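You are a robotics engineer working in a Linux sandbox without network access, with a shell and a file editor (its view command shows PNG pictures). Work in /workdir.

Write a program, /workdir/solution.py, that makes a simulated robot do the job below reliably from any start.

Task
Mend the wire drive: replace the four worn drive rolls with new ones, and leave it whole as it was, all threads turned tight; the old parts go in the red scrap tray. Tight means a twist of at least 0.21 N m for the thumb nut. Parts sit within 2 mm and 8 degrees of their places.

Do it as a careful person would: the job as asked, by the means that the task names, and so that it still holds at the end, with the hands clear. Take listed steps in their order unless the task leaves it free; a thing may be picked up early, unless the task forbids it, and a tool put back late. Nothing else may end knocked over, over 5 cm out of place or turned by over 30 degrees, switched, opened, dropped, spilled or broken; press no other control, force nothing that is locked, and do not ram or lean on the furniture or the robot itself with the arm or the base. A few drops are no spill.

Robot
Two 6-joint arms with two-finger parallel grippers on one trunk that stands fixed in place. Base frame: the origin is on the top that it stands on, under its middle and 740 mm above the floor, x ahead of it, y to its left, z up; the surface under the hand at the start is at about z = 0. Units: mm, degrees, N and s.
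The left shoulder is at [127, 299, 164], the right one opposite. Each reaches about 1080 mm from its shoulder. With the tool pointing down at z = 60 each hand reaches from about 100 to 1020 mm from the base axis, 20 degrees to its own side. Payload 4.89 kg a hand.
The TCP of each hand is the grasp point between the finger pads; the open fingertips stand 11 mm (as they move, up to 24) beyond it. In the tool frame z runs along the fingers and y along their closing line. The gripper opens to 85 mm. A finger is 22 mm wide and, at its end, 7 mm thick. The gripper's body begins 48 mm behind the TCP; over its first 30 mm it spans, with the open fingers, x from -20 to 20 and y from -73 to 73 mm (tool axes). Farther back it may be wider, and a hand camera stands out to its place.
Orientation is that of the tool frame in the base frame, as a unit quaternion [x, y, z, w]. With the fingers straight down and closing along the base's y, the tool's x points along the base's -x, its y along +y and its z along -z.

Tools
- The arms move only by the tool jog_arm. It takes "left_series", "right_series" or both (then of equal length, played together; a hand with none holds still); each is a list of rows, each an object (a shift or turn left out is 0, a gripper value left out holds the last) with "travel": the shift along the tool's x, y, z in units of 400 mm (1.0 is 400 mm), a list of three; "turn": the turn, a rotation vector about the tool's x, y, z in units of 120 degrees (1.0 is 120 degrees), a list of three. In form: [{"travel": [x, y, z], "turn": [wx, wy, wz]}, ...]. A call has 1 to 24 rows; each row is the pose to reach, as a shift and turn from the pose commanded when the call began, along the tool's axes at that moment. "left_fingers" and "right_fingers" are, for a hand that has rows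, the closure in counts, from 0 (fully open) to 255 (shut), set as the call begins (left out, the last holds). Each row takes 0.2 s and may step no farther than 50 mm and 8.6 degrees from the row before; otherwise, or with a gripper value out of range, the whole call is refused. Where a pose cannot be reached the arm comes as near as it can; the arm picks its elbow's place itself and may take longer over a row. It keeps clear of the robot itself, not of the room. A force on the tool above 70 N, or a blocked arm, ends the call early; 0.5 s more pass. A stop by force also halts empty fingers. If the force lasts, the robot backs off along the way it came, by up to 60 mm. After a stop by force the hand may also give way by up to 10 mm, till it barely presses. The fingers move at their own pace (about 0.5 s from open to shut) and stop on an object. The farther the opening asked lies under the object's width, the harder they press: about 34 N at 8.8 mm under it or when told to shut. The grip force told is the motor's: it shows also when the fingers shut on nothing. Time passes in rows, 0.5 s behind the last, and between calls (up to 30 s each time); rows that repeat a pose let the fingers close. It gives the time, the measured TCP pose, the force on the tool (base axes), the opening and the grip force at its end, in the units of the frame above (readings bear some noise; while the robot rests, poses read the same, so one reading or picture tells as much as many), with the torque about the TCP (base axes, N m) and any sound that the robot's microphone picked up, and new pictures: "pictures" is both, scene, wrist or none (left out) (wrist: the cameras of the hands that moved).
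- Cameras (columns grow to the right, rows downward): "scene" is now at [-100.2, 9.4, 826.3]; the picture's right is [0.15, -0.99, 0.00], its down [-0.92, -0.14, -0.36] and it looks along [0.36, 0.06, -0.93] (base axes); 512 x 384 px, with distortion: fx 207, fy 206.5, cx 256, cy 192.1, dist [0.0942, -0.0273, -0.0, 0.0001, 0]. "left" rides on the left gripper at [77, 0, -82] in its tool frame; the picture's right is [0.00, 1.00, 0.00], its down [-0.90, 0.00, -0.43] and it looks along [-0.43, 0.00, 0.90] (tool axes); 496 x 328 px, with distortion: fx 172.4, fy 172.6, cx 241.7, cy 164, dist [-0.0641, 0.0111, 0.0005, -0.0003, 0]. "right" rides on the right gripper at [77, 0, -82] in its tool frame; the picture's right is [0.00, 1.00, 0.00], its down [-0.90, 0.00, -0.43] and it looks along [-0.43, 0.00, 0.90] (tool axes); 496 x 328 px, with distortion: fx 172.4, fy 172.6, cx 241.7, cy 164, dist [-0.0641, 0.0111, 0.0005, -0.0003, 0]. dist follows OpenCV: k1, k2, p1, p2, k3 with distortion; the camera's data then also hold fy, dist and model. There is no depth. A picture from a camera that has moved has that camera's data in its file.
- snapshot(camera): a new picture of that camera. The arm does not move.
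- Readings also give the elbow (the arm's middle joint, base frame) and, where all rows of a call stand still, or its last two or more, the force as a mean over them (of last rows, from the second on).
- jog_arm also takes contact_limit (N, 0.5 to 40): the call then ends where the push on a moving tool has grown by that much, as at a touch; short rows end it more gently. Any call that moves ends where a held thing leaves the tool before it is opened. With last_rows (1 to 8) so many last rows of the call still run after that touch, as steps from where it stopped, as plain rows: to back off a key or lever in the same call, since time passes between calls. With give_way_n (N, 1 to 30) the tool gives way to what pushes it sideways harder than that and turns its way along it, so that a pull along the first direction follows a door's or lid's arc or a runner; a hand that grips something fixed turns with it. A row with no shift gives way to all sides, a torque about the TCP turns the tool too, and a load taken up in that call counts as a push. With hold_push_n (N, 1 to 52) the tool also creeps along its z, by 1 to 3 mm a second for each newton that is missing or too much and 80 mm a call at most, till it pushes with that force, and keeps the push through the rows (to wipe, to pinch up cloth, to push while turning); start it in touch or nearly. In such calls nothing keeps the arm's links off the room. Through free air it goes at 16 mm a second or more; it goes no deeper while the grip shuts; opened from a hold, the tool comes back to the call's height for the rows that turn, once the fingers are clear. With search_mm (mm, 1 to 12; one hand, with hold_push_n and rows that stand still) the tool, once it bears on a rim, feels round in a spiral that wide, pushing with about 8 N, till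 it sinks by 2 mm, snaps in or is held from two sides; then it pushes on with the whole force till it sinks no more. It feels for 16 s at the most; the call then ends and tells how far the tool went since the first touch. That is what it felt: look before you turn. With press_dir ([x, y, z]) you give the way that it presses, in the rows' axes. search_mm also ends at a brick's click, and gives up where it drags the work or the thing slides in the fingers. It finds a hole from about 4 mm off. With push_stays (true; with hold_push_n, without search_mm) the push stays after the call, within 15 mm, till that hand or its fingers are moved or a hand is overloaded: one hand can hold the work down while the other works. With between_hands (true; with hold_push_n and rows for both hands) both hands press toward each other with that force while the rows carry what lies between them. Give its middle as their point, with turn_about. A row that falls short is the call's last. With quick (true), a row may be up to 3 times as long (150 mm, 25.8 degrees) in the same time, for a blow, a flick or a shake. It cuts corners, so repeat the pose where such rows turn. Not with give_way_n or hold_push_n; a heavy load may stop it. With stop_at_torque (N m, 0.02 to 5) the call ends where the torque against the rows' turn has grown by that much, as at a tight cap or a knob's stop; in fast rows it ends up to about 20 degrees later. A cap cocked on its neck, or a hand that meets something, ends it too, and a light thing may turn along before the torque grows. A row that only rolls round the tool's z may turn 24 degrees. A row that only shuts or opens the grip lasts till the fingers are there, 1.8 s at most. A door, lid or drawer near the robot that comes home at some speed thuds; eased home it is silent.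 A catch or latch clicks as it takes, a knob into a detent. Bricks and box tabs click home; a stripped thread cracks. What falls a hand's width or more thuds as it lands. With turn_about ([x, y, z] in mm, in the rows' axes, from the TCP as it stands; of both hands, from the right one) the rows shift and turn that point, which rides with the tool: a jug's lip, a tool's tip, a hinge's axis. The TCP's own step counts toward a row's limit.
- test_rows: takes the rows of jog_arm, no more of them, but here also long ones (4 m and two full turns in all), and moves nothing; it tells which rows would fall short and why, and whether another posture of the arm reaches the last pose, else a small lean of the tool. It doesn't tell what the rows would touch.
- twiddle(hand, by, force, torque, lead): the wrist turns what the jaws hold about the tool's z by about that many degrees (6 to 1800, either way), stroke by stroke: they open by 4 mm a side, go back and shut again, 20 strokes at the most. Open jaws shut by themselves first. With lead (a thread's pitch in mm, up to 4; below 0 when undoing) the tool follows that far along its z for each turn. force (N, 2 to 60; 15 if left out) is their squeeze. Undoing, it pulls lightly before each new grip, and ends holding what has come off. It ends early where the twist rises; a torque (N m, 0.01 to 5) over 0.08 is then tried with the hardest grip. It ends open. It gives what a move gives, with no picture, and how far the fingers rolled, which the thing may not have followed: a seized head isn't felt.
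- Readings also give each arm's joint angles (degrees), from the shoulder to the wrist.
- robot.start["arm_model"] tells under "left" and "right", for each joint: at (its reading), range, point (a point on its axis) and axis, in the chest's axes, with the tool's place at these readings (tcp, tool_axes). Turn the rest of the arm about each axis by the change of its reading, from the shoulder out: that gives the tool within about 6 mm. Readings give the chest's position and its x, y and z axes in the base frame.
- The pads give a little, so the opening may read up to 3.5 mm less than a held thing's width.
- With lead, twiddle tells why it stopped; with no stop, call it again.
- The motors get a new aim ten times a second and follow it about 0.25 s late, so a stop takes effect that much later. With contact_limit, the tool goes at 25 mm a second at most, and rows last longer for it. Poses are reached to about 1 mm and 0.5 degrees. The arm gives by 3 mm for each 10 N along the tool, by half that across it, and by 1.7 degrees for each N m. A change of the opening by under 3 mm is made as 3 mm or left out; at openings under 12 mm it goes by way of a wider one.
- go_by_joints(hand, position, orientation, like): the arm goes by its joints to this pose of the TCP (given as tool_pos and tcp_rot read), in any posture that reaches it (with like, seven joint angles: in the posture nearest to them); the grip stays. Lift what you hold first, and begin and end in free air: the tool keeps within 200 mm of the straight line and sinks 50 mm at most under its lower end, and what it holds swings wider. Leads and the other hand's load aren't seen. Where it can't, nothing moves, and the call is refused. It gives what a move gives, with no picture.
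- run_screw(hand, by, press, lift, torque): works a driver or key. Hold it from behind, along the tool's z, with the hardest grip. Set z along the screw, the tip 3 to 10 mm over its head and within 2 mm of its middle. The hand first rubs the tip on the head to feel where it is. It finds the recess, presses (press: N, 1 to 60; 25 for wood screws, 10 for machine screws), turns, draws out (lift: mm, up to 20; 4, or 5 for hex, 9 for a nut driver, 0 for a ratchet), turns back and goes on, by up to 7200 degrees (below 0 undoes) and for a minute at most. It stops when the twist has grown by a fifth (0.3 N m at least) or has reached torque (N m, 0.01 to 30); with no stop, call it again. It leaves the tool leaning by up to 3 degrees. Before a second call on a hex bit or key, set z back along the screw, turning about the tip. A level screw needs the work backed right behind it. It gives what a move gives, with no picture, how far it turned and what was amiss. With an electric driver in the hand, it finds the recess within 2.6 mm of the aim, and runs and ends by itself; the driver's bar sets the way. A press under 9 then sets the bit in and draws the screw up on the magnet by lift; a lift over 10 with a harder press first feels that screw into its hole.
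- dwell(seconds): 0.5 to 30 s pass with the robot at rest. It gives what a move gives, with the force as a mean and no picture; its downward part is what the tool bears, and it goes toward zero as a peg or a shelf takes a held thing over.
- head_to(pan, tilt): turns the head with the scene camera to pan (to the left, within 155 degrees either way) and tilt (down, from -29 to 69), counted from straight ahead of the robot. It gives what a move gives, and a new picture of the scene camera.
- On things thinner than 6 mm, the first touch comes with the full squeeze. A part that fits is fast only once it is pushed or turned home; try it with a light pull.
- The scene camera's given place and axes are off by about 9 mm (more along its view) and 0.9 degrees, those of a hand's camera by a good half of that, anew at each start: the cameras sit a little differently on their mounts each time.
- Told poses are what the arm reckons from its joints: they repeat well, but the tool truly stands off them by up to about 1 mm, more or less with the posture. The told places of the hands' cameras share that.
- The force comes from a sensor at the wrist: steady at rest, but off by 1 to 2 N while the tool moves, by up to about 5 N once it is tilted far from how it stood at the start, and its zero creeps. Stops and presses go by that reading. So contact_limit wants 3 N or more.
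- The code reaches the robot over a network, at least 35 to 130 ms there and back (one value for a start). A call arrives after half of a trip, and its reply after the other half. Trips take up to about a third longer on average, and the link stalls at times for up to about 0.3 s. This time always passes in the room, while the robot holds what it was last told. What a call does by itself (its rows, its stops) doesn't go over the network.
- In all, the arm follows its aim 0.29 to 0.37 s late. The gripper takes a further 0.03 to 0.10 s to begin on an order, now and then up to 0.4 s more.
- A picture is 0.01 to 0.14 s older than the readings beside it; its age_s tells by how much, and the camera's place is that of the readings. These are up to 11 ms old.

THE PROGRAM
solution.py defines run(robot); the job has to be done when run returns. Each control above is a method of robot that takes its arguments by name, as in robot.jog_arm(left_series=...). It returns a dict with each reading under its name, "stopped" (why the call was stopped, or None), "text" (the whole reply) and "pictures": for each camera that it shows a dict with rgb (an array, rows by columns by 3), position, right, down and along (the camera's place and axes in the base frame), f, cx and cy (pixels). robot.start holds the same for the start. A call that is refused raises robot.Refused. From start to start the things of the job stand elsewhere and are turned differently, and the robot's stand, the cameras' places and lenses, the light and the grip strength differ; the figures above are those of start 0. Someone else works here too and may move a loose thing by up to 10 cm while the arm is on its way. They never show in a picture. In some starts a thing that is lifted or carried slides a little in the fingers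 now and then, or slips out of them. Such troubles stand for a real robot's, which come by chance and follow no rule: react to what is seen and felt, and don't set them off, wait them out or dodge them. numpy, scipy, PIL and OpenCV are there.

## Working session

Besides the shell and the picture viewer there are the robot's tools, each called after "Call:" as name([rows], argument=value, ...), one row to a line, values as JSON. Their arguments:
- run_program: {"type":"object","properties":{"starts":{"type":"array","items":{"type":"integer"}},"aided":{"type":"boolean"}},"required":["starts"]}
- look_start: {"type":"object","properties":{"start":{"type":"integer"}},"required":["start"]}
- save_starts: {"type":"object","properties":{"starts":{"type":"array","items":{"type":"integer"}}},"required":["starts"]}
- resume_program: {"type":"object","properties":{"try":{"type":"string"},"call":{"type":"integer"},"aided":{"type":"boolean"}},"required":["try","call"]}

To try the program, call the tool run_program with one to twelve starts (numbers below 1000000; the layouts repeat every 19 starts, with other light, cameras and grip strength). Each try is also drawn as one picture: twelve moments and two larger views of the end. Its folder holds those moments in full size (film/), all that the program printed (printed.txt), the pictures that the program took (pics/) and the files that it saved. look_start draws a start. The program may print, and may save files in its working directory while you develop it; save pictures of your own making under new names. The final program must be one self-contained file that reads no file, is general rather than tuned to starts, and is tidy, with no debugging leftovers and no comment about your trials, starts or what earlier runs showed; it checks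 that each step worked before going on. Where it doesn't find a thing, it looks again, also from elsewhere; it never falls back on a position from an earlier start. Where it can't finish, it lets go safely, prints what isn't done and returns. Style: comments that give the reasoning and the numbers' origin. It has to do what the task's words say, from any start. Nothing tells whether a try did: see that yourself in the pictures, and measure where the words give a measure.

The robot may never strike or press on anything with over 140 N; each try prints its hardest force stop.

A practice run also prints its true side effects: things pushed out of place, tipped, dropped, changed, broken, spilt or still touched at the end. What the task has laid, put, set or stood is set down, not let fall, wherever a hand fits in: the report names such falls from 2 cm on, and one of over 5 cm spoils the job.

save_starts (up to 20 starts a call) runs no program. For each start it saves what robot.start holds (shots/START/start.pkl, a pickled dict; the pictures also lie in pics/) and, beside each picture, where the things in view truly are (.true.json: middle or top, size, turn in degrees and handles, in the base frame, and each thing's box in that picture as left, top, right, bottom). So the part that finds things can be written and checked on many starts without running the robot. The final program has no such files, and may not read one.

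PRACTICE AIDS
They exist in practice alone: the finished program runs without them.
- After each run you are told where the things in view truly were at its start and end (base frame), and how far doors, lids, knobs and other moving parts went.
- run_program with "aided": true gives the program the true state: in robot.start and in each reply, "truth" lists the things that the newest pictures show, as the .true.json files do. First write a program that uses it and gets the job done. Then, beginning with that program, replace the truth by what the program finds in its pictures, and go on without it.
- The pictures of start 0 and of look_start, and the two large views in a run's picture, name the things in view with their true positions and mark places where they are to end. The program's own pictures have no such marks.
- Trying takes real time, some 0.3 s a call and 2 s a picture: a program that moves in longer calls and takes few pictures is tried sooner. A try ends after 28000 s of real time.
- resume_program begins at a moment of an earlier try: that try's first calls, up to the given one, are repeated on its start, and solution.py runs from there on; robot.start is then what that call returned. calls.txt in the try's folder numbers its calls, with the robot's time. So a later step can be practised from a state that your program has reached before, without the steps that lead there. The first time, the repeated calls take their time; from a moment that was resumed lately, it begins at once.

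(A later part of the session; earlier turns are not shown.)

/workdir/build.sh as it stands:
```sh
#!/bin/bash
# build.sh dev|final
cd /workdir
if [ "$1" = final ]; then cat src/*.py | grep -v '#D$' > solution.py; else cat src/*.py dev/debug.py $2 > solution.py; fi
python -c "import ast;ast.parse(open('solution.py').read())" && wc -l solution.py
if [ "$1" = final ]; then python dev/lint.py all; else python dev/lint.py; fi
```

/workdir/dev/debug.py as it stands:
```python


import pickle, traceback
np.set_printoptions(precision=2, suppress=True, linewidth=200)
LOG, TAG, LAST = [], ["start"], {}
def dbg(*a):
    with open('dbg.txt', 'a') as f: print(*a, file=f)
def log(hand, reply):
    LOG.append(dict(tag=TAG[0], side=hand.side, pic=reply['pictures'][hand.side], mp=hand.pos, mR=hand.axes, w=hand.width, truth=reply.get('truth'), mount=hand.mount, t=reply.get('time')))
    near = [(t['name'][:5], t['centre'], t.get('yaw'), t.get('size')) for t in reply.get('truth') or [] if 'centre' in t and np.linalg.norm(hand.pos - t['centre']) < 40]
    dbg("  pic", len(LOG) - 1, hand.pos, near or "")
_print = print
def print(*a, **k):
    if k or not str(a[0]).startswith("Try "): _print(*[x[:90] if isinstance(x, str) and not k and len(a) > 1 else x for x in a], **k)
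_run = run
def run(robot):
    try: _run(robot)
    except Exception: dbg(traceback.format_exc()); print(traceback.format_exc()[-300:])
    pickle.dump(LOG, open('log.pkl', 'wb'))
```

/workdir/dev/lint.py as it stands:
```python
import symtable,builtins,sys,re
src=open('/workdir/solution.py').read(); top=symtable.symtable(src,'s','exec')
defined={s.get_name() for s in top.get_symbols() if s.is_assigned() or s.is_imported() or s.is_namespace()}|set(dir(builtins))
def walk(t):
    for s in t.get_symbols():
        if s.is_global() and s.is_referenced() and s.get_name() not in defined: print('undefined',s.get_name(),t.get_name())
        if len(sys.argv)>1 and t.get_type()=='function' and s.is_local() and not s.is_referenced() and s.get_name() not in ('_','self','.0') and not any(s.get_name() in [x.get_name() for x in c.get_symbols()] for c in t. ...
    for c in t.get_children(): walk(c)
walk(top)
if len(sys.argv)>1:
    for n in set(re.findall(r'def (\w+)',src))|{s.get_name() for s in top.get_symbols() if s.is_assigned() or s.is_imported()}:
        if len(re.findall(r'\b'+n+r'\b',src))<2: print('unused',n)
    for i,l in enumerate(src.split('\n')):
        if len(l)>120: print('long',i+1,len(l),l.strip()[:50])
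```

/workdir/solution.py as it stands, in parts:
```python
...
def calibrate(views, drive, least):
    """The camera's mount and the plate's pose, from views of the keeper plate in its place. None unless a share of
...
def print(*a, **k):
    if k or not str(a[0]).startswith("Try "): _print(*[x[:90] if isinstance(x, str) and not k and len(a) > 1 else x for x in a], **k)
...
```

Call:
run_program(starts=[1,3,7,10,17,18], aided=true)

```text
start 1: the program ran to its end; ended at 1038 s after 550 calls; force stops 0; side effects: none; picture: runs/033_start1/film.png
truly, at the start (base frame, mm): new drive roll middle [275.0, 242.0, 6.0], turned 112.0 degrees; new drive roll middle [108.0, 80.0, 6.0], turned 176.0 degrees; new drive roll middle [197.0, 337.0, 6.0], turned 61.0 degrees; new drive roll middle [370.0, 340.0, 6.0], turned 108.0 degrees; keeper plate middle [250.0, 70.0, 91.0], turned -90.0 degrees; thumb nut middle [250.0, 162.0, 104.0], turned -90.0 degrees; thumb nut middle [250.0, -22.0, 104.0], turned -90.0 degrees; worn drive roll middle [229.0, 108.0, 80.0], turned -90.0 degrees; worn drive roll middle [229.0, 32.0, 80.0], turned -90.0 degrees; worn drive roll middle [270.0, 108.0, 80.0], turned -90.0 degrees; worn drive roll middle [270.0, 32.0, 80.0], turned -90.0 degrees; red scrap tray top [199.0, -157.0, 4.0], turned -56.0 degrees; leaflet middle [553.0, 18.0, 133.0], turned -98.0 degrees; red scrap tray middle [199.0, -157.0, 15.0], turned -56.0 degrees
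truly, at the end (base frame, mm): new drive roll middle [275.0, 242.0, 6.0], turned 112.0 degrees; new drive roll middle [108.0, 80.0, 6.0], turned 176.0 degrees; new drive roll middle [197.0, 337.0, 6.0], turned 61.0 degrees; new drive roll middle [370.0, 340.0, 6.0], turned 108.0 degrees; keeper plate middle [440.0, 296.0, 4.0], turned -105.0 degrees; thumb nut middle [110.0, 266.0, 9.0], turned -46.0 degrees; thumb nut middle [80.0, 191.0, 9.0], turned -89.0 degrees; worn drive roll middle [155.0, -152.0, 10.0], turned 139.0 degrees; worn drive roll middle [209.0, -115.0, 10.0], turned -139.0 degrees; worn drive roll middle [189.0, -197.0, 10.0], turned -169.0 degrees; worn drive roll middle [240.0, -161.0, 10.0], turned -147.0 degrees; red scrap tray top [199.0, -157.0, 4.0], turned -56.0 degrees; leaflet middle [553.0, 18.0, 133.0], turned -98.0 degrees; red scrap tray middle [199.0, -157.0, 15.0], turned -56.0 degrees
Done.

start 3: the program ran to its end; ended at 1242 s after 742 calls; force stops 0; side effects: none; picture: runs/033_start3/film.png
truly, at the start (base frame, mm): new drive roll middle [321.0, 291.0, 6.0], turned 99.0 degrees; new drive roll middle [161.0, 69.0, 6.0], turned -85.0 degrees; new drive roll middle [387.0, 348.0, 6.0], turned -67.0 degrees; new drive roll middle [119.0, 151.0, 6.0], turned -176.0 degrees; keeper plate middle [300.0, 70.0, 91.0], turned -90.0 degrees; thumb nut middle [300.0, 162.0, 104.0], turned -90.0 degrees; thumb nut middle [300.0, -22.0, 104.0], turned -90.0 degrees; worn drive roll middle [279.0, 108.0, 80.0], turned -90.0 degrees; worn drive roll middle [279.0, 32.0, 80.0], turned -90.0 degrees; worn drive roll middle [320.0, 108.0, 80.0], turned -90.0 degrees; worn drive roll middle [320.0,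 32.0, 80.0], turned -90.0 degrees; red scrap tray top [232.0, -152.0, 4.0], turned -90.0 degrees; leaflet middle [563.0, 123.0, 133.0], turned -79.0 degrees; corner block middle [482.0, -355.0, 22.0], turned -90.0 degrees
truly, at the end (base frame, mm): new drive roll middle [321.0, 291.0, 6.0], turned 99.0 degrees; new drive roll middle [161.0, 69.0, 6.0], turned -85.0 degrees; new drive roll middle [387.0, 348.0, 6.0], turned -67.0 degrees; new drive roll middle [119.0, 151.0, 6.0], turned -176.0 degrees; keeper plate middle [575.0, -200.0, 4.0], turned 180.0 degrees; thumb nut middle [140.0, 235.0, 9.0], turned -46.0 degrees; thumb nut middle [395.0, -170.0, 9.0], turned -136.0 degrees; worn drive roll middle [200.0, -123.0, 10.0], turned -105.0 degrees; worn drive roll middle [266.0, -128.0, 10.0], turned 150.0 degrees; worn drive roll middle [201.0, -177.0, 10.0], turned -180.0 degrees; worn drive roll middle [263.0, -177.0, 10.0], turned -179.0 degrees; red scrap tray top [232.0, -152.0, 4.0], turned -90.0 degrees; red scrap tray middle [232.0, -152.0, 15.0], turned -90.0 degrees; leaflet middle [563.0, 123.0, 133.0], turned -79.0 degrees; stop pin middle [290.0, -324.0, 30.0], turned 90.0 degrees
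Done.

start 7: the program ran to its end; ended at 1045 s after 549 calls; force stops 0; side effects: none; picture: runs/033_start7/film.png
truly, at the start (base frame, mm): new drive roll middle [329.0, 203.0, 6.0], turned -1.0 degrees; new drive roll middle [436.0, 142.0, 6.0], turned 179.0 degrees; new drive roll middle [446.0, 71.0, 6.0], turned -146.0 degrees; new drive roll middle [107.0, 39.0, 6.0], turned -125.0 degrees; keeper plate middle [300.0, -30.0, 91.0], turned -90.0 degrees; thumb nut middle [300.0, 62.0, 104.0], turned -90.0 degrees; thumb nut middle [300.0, -122.0, 104.0], turned -90.0 degrees; worn drive roll middle [279.0, 8.0, 80.0], turned -90.0 degrees; worn drive roll middle [279.0, -68.0, 80.0], turned -90.0 degrees; worn drive roll middle [320.0, 8.0, 80.0], turned -90.0 degrees; worn drive roll middle [320.0, -68.0, 80.0], turned -90.0 degrees; red scrap tray top [311.0, -261.0, 4.0], turned -116.0 degrees; leaflet middle [599.0, -71.0, 133.0], turned -94.0 degrees; red scrap tray middle [311.0, -261.0, 15.0], turned -116.0 degrees; corner block middle [482.0, -455.0, 22.0], turned -90.0 degrees; corner block middle [377.0, -455.0, 22.0], turned -90.0 degrees
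truly, at the end (base frame, mm): new drive roll middle [329.0, 203.0, 6.0], turned -1.0 degrees; new drive roll middle [436.0, 142.0, 6.0], turned 179.0 degrees; new drive roll middle [446.0, 71.0, 6.0], turned -146.0 degrees; new drive roll middle [107.0, 39.0, 6.0], turned -125.0 degrees; keeper plate middle [395.0, 295.0, 4.0], turned -45.0 degrees; thumb nut middle [200.0, 190.0, 9.0], turned -91.0 degrees; thumb nut middle [125.0, -80.0, 9.0], turned -90.0 degrees; worn drive roll middle [325.0, -305.0, 10.0], turned -111.0 degrees; worn drive roll middle [291.0, -226.0, 10.0], turned -95.0 degrees; worn drive roll middle [353.0, -250.0, 10.0], turned -14.0 degrees; worn drive roll middle [270.0, -273.0, 10.0], turned 22.0 degrees; red scrap tray top [311.0, -261.0, 4.0], turned -116.0 degrees; leaflet middle [599.0, -71.0, 133.0], turned -94.0 degrees
Done.

start 10: the program ran to its end; ended at 1105 s after 653 calls; force stops 0; side effects: none; picture: runs/033_start10/film.png
truly, at the start (base frame, mm): new drive roll middle [199.0, 80.0, 6.0], turned -41.0 degrees; new drive roll middle [96.0, 251.0, 6.0], turned -46.0 degrees; new drive roll middle [323.0, 367.0, 6.0], turned 45.0 degrees; new drive roll middle [462.0, 157.0, 6.0], turned -119.0 degrees; keeper plate middle [300.0, 70.0, 91.0], turned -90.0 degrees; thumb nut middle [300.0, 162.0, 104.0], turned -90.0 degrees; thumb nut middle [300.0, -22.0, 104.0], turned -90.0 degrees; worn drive roll middle [279.0, 108.0, 80.0], turned -90.0 degrees; worn drive roll middle [279.0, 32.0, 80.0], turned -90.0 degrees; worn drive roll middle [320.0, 108.0, 80.0], turned -90.0 degrees; worn drive roll middle [320.0, 32.0, 80.0], turned -90.0 degrees; red scrap tray top [282.0, -153.0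, 4.0], turned -82.0 degrees; leaflet middle [615.0, 118.0, 133.0], turned -93.0 degrees; corner block middle [482.0, -355.0, 22.0], turned -90.0 degrees; red scrap tray middle [282.0, -153.0, 15.0], turned -82.0 degrees
truly, at the end (base frame, mm): new drive roll middle [199.0, 80.0, 6.0], turned -41.0 degrees; new drive roll middle [96.0, 251.0, 6.0], turned -46.0 degrees; new drive roll middle [323.0, 367.0, 6.0], turned 45.0 degrees; new drive roll middle [462.0, 157.0, 6.0], turned -119.0 degrees; keeper plate middle [591.0, -229.0, 4.0], turned -180.0 degrees; thumb nut middle [199.0, 295.0, 9.0], turned -46.0 degrees; thumb nut middle [125.0, -66.0, 9.0], turned -90.0 degrees; worn drive roll middle [248.0, -138.0, 10.0], turned -109.0 degrees; worn drive roll middle [316.0, -125.0, 10.0], turned -96.0 degrees; worn drive roll middle [255.0, -184.0, 10.0], turned 155.0 degrees; worn drive roll middle [320.0, -178.0, 10.0], turned -155.0 degrees; red scrap tray top [283.0, -156.0, 4.0], turned -82.0 degrees; red scrap tray middle [283.0, -156.0, 15.0], turned -82.0 degrees
Done.

start 17: the program ran to its end; ended at 1527 s after 886 calls; force stops 0; side effects: none; picture: runs/033_start17/film.png
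truly, at the start (base frame, mm): new drive roll middle [110.0, 14.0, 6.0], turned -163.0 degrees; new drive roll middle [428.0, 247.0, 6.0], turned 103.0 degrees; new drive roll middle [308.0, 158.0, 6.0], turned -27.0 degrees; new drive roll middle [418.0, 165.0, 6.0], turned 56.0 degrees; keeper plate middle [300.0, -30.0, 91.0], turned -90.0 degrees; thumb nut middle [300.0, 62.0, 104.0], turned -90.0 degrees; thumb nut middle [300.0, -122.0, 104.0], turned -90.0 degrees; worn drive roll middle [279.0, 8.0, 80.0], turned -90.0 degrees; worn drive roll middle [279.0, -68.0, 80.0], turned -90.0 degrees; worn drive roll middle [320.0, 8.0, 80.0], turned -90.0 degrees; worn drive roll middle [320.0, -68.0, 80.0], turned -90.0 degrees; red scrap tray top [230.0, -249.0, 4.0], turned -86.0 degrees; leaflet middle [589.0, -114.0, 133.0], turned -86.0 degrees; corner block middle [482.0, -455.0, 22.0], turned -90.0 degrees; corner block middle [377.0, -455.0, 22.0], turned -90.0 degrees; stop pin middle [290.0, -424.0, 30.0], turned 90.0 degrees
truly, at the end (base frame, mm): new drive roll middle [110.0, 14.0, 6.0], turned -163.0 degrees; new drive roll middle [428.0, 247.0, 6.0], turned 103.0 degrees; new drive roll middle [308.0, 158.0, 6.0], turned -27.0 degrees; new drive roll middle [418.0, 165.0, 6.0], turned 56.0 degrees; keeper plate middle [186.0, 296.0, 4.0], turned -135.0 degrees; thumb nut middle [230.0, 205.0, 9.0], turned -90.0 degrees; thumb nut middle [125.0, -80.0, 9.0], turned -90.0 degrees; worn drive roll middle [221.0, -234.0, 10.0], turned 68.0 degrees; worn drive roll middle [260.0, -215.0, 10.0], turned -133.0 degrees; worn drive roll middle [194.0, -216.0, 17.0], turned 134.0 degrees; worn drive roll middle [265.0, -274.0, 10.0], turned 110.0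 degrees; red scrap tray top [231.0, -246.0, 4.0], turned -87.0 degrees; leaflet middle [589.0, -114.0, 133.0], turned -86.0 degrees
Done.

start 18: the program ran to its end; ended at 1708 s after 1105 calls; force stops 0; side effects: none; picture: runs/033_start18/film.png
truly, at the start (base frame, mm): new drive roll middle [293.0, 262.0, 6.0], turned -63.0 degrees; new drive roll middle [402.0, 180.0, 6.0], turned 146.0 degrees; new drive roll middle [142.0, 169.0, 6.0], turned -30.0 degrees; new drive roll middle [251.0, 187.0, 6.0], turned -16.0 degrees; keeper plate middle [250.0, -80.0, 91.0], turned -90.0 degrees; thumb nut middle [250.0, 12.0, 104.0], turned -90.0 degrees; thumb nut middle [250.0, -172.0, 104.0], turned -90.0 degrees; worn drive roll middle [230.0, -42.0, 80.0], turned -90.0 degrees; worn drive roll middle [230.0, -118.0, 80.0], turned -90.0 degrees; red scrap tray top [260.0, -326.0, 4.0], turned -113.0 degrees; leaflet middle [547.0, -111.0, 133.0], turned -90.0 degrees; corner block middle [432.0, -505.0, 22.0], turned -90.0 degrees; corner block middle [327.0, -505.0, 22.0], turned -90.0 degrees; corner block middle [432.0, -610.0, 22.0], turned -90.0 degrees; red scrap tray middle [260.0, -326.0, 15.0], turned -113.0 degrees; corner block middle [327.0, -610.0, 22.0], turned -90.0 degrees
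truly, at the end (base frame, mm): new drive roll middle [293.0, 262.0, 6.0], turned -63.0 degrees; new drive roll middle [402.0, 180.0, 6.0], turned 146.0 degrees; new drive roll middle [142.0, 169.0, 6.0], turned -30.0 degrees; new drive roll middle [251.0, 187.0, 6.0], turned -16.0 degrees; keeper plate middle [426.0, 296.0, 4.0], turned -45.0 degrees; thumb nut middle [186.0, 251.0, 9.0], turned -90.0 degrees; thumb nut middle [82.0, -124.0, 9.0], turned 91.0 degrees; worn drive roll middle [206.0, -323.0, 10.0], turned 154.0 degrees; worn drive roll middle [296.0, -315.0, 10.0], turned -79.0 degrees; worn drive roll middle [275.0, -366.0, 10.0], turned -20.0 degrees; worn drive roll middle [239.0, -290.0, 10.0], turned 150.0 degrees; red scrap tray top [258.0, -325.0, 4.0], turned -114.0 degrees; leaflet middle [547.0, -111.0, 133.0], turned -90.0 degrees
Done.
```

```bash
cd /workdir; for s in 3 10 17 18; do echo == $s; grep -n "DROP\|TROUBLE\|stray\|drag\|STEP scrap" runs/033_start$s/dbg.txt | grep -v "practice drop" | sed 's/np.float64//g;s/array//g;s/  */ /g' | cut -c1-130; done
```

```text
== 3
94:STEP scrap ((-38, 20.5, 86.0),) 556
101:DROP [-56. -36.]
103:STEP scrap ((-38, 20.5, 86.0),) 578
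121: stray worn roll (([ 176.58, -187.54, 11.14]), ([0., 0., 1.]))
123: drag [ 0.77 0.24 -1.04] [27. 18. 0.] 90 0
124:TROUBLE the worn roll lies where no hand gets round it [ 203. -170.5 40.1] 629.8
125:STEP scrap ((-38, 20.5, 86.0),) 630
144: stray worn roll (([ 200.02, -173.97, 10.25]), ([0., 0., 1.]))
156:STEP scrap ((-38, -20.5, 86.0),) 692
163:DROP [-20.57 -36. ]
165:STEP scrap ((-38, -20.5, 86.0),) 714
183: stray worn roll (([ 209.77, -185.92, 10.92]), ([0., 0., 1.]))
195:STEP scrap ((38, 20.5, 86.0),) 774
202:DROP [-36.78 -4.49]
204:STEP scrap ((38, 20.5, 86.0),) 794
222: stray worn roll (([ 193.42, -157.3 , 10.36]), ([0., 0., 1.]))
234:STEP scrap ((38, -20.5, 86.0),) 869
242:DROP [30.05 -4.24]
244:STEP scrap ((38, -20.5, 86.0),) 890
382: stray worn roll (([ 262.41, -155.57, 22.19]), ([0., 0., 1.]))
398:STEP scrap ((38, -20.5, 86.0),) 1237
== 10
94:STEP scrap ((-38, 20.5, 86.0),) 562
101:DROP [-56. -23.84]
103:STEP scrap ((-38, 20.5, 86.0),) 584
121: stray worn roll (([ 231.85, -184.02, 10.54]), ([0., 0., 1.]))
133:STEP scrap ((-38, -20.5, 86.0),) 649
140:DROP [ 7.9 -16.23]
142:STEP scrap ((-38, -20.5, 86.0),) 670
160: stray worn roll (([ 294.47, -168.18, 10.8 ]), ([0., 0., 1.]))
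172:STEP scrap ((38, 20.5, 86.0),) 732
179:DROP [ 5.08 36. ]
181:STEP scrap ((38, 20.5, 86.0),) 751
199: stray worn roll (([ 273.1 , -117.17, 16.4 ]), ([-0.39, -0.01, 0.92]))
202:TROUBLE the fingers met something on their way round the worn roll [ 273.4 -116.8 50.5] 794.5
203:STEP scrap ((38, 20.5, 86.0),) 794
221: stray worn roll (([ 273.3 , -117.02, 16.74]), ([-0.38, -0.12, 0.92]))
224:TROUBLE the fingers met something on their way round the worn roll [ 267.4 -116.6 48.3] 837.7
225:STEP scrap ((38, 20.5, 86.0),) 838
243: stray worn roll (([ 273.28, -119.51, 16.75]), ([-0.41, -0.02, 0.91]))
245: drag [-0.1 0.52 4.25] [ 4.77 -18.06 0. ] 183 0
246:TROUBLE the worn roll lies in a tight corner [ 278.3 -137.3 50.8] 883.0
247:STEP scrap ((38, 20.5, 86.0),) 883
266: stray worn roll (([ 276.94, -134.88, 15.97]), ([-0.36, -0.16, 0.92]))
278:STEP scrap ((38, -20.5, 86.0),) 947
285:DROP [46.18 36. ]
287:STEP scrap ((38, -20.5, 86.0),) 970
305: stray worn roll (([ 323.21, -112.89, 22.76]), ([0., 0., 1.]))
308:TROUBLE the fingers met something on their way round the worn roll [ 325.8 -108.4 52.7] 1010.6
309:STEP scrap ((38, -20.5, 86.0),) 1011
327: stray worn roll (([ 323.55, -112.21, 23.84]), ([0., 0., 1.]))
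363:STEP scrap ((38, -20.5, 86.0),) 1100
== 17
93:STEP scrap ((-38, 20.5, 86.0),) 562
100:DROP [ 56. -31.39]
102:STEP scrap ((-38, 20.5, 86.0),) 585
120: stray worn roll (([ 287.24, -275.82, 11.14]), ([0., 0., 1.]))
122: drag [ 0.44 -0.51 -1.13] [-28.5 13.5 0. ] 0 0
123:TROUBLE the worn roll lies where no hand gets round it [ 260.3 -262.5 40.1] 636.7
124:STEP scrap ((-38, 20.5, 86.0),) 637
143: stray worn roll (([ 264.23, -263.53, 10.39]), ([0., 0., 1.]))
155:STEP scrap ((-38, -20.5, 86.0),) 703
162:DROP [56. -1.36]
164:STEP scrap ((-38, -20.5, 86.0),) 724
182: stray worn roll (([ 287.39, -250.55, 10.85]), ([0., 0., 1.]))
194:STEP scrap ((38, 20.5, 86.0),) 792
198:TROUBLE the right arm stopped in row 9 (right hand): the held thing left the tool [279. 8.3 127. ] 800.6
199:STEP scrap ((38, 20.5, 86.0),) 801
217: stray worn roll (([278.67, 8.34, 79.89]), ([0., 0., 1.]))
222:TROUBLE the right arm stopped in row 7 (right hand): the held thing left the tool [278.6 8.3 120.4] 861.8
223:STEP scrap ((38, 20.5, 86.0),) 862
241: stray worn roll (([278.92, 8.38, 79.69]), ([0.01, 0. , 1. ]))
249:DROP [-7.64 31.34]
251:STEP scrap ((38, 20.5, 86.0),) 939
269: stray worn roll (([ 216.87, -222.24, 10.36]), ([0., 0., 1.]))
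272:TROUBLE the fingers met something on their way round the worn roll [ 223.9 -228.8 39.1] 987.7
273:STEP scrap ((38, 20.5, 86.0),) 988
291: stray worn roll (([ 216.87, -222.02, 10.27]), ([0., 0., 1.]))
305:STEP scrap ((38, -20.5, 86.0),) 1077
312:DROP [-56. 35.11]
314:STEP scrap ((38, -20.5, 86.0),) 1098
332: stray worn roll (([ 165.8 , -217.54, 17.65]), ([-0.47, 0.05, 0.88]))
334: drag [ 0.66 -0.23 7.75] [ 31.6 -14.85 0. ] -126 0
335:TROUBLE the worn roll lies where no hand gets round it [ 196.4 -232.4 51.8] 1161.0
336:STEP scrap ((38, -20.5, 86.0),) 1161
355: stray worn roll (([ 175.49, -221.76, 16.84]), ([-0.33, 0.14, 0.93]))
357: drag [ 0.38 -0.37 6.96] [ 27.52 -13.08 0. ] -143 0
358:TROUBLE the worn roll lies where no hand gets round it [ 202.6 -234.3 52. ] 1224.4
359:STEP scrap ((38, -20.5, 86.0),) 1224
378: stray worn roll (([ 182.06, -223.92, 18.09]), ([-0.48, 0.04, 0.88]))
381:TROUBLE the fingers met something on their way round the worn roll [ 186.5 -226.3 43.4] 1282.2
382:STEP scrap ((38, -20.5, 86.0),) 1282
400: stray worn roll (([ 180.01, -219.65, 17.29]), ([-0.41, 0.06, 0.91]))
402: drag [ 0.12 -0.36 5.81] [ 25.78 -13.33 0. ] -188 0
403:TROUBLE the worn roll lies where no hand gets round it [ 205.3 -233. 52.3] 1344.5
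404:STEP scrap ((38, -20.5, 86.0),) 1344
423: stray worn roll (([ 193.59, -225.64, 18.29]), ([-0.43, 0.17, 0.89]))
463:TROUBLE the worn roll isn't to be seen [217.5 220.5 320.3] 1478.7
464:STEP scrap ((38, -20.5, 86.0),) 1479
483: stray worn roll (([ 220.61, -233.88, 9.94]), ([0., 0., 1.]))
488:STEP scrap ((38, -20.5, 86.0),) 1522
== 18
95:STEP scrap ((-38, 20.5, 86.0),) 567
102:DROP [-56. -24.43]
104:STEP scrap ((-38, 20.5, 86.0),) 588
122: stray worn roll (([ 324.08, -323.01, 10.29]), ([0., 0., 1.]))
125:TROUBLE the fingers met something on their way round the worn roll [ 324.7 -323.4 49.2] 634.4
126:STEP scrap ((-38, 20.5, 86.0),) 634
145: stray worn roll (([ 323.89, -322.9 , 10.31]), ([0., 0., 1.]))
148:TROUBLE the fingers met something on their way round the worn roll [ 327.8 -317.1 45.3] 681.9
149:STEP scrap ((-38, 20.5, 86.0),) 682
167: stray worn roll (([ 322.91, -322.59, 10.59]), ([0., 0., 1.]))
169: drag [ 0.54 -0.09 -1.19] [-33. -1.5 0. ] 150 0
170:TROUBLE the worn roll lies in a tight corner [ 290.5 -323.8 40. ] 731.2
171:STEP scrap ((-38, 20.5, 86.0),) 731
190: stray worn roll (([ 293.99, -323.95, 10.81]), ([0., 0., 1.]))
202:STEP scrap ((-38, -20.5, 86.0),) 798
209:DROP [ 45.37 -36. ]
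211:STEP scrap ((-38, -20.5, 86.0),) 820
229: stray worn roll (([ 237.99, -262.36, 23.42]), ([0.42, 0.91, 0.07]))
269:STEP scrap ((38, 20.5, 86.0),) 950
277:DROP [48.52 17.52]
279:STEP scrap ((38, 20.5, 86.0),) 973
394: stray worn roll None
422:TROUBLE the worn roll isn't to be seen [166.4 169.4 320.6] 1288.2
423:STEP scrap ((38, 20.5, 86.0),) 1288
563: stray worn roll None
564:STEP scrap ((38, -20.5, 86.0),) 1616
571:DROP [-35.16 36. ]
573:STEP scrap ((38, -20.5, 86.0),) 1646
587: stray worn roll (([ 269.78, -373.22, 11.26]), ([0., 0., 1.]))
603:STEP scrap ((38, -20.5, 86.0),) 1703
```

```bash
cd /workdir
./build.sh final | grep -v "unused local"; cp solution.py keep/final_034.py; grep -n "dbg\|LOG\|TAG\|log(" solution.py | grep -v "np.log" | head; python -c "
import solution; print('ok')"
```

```text
1800 solution.py
ok
```

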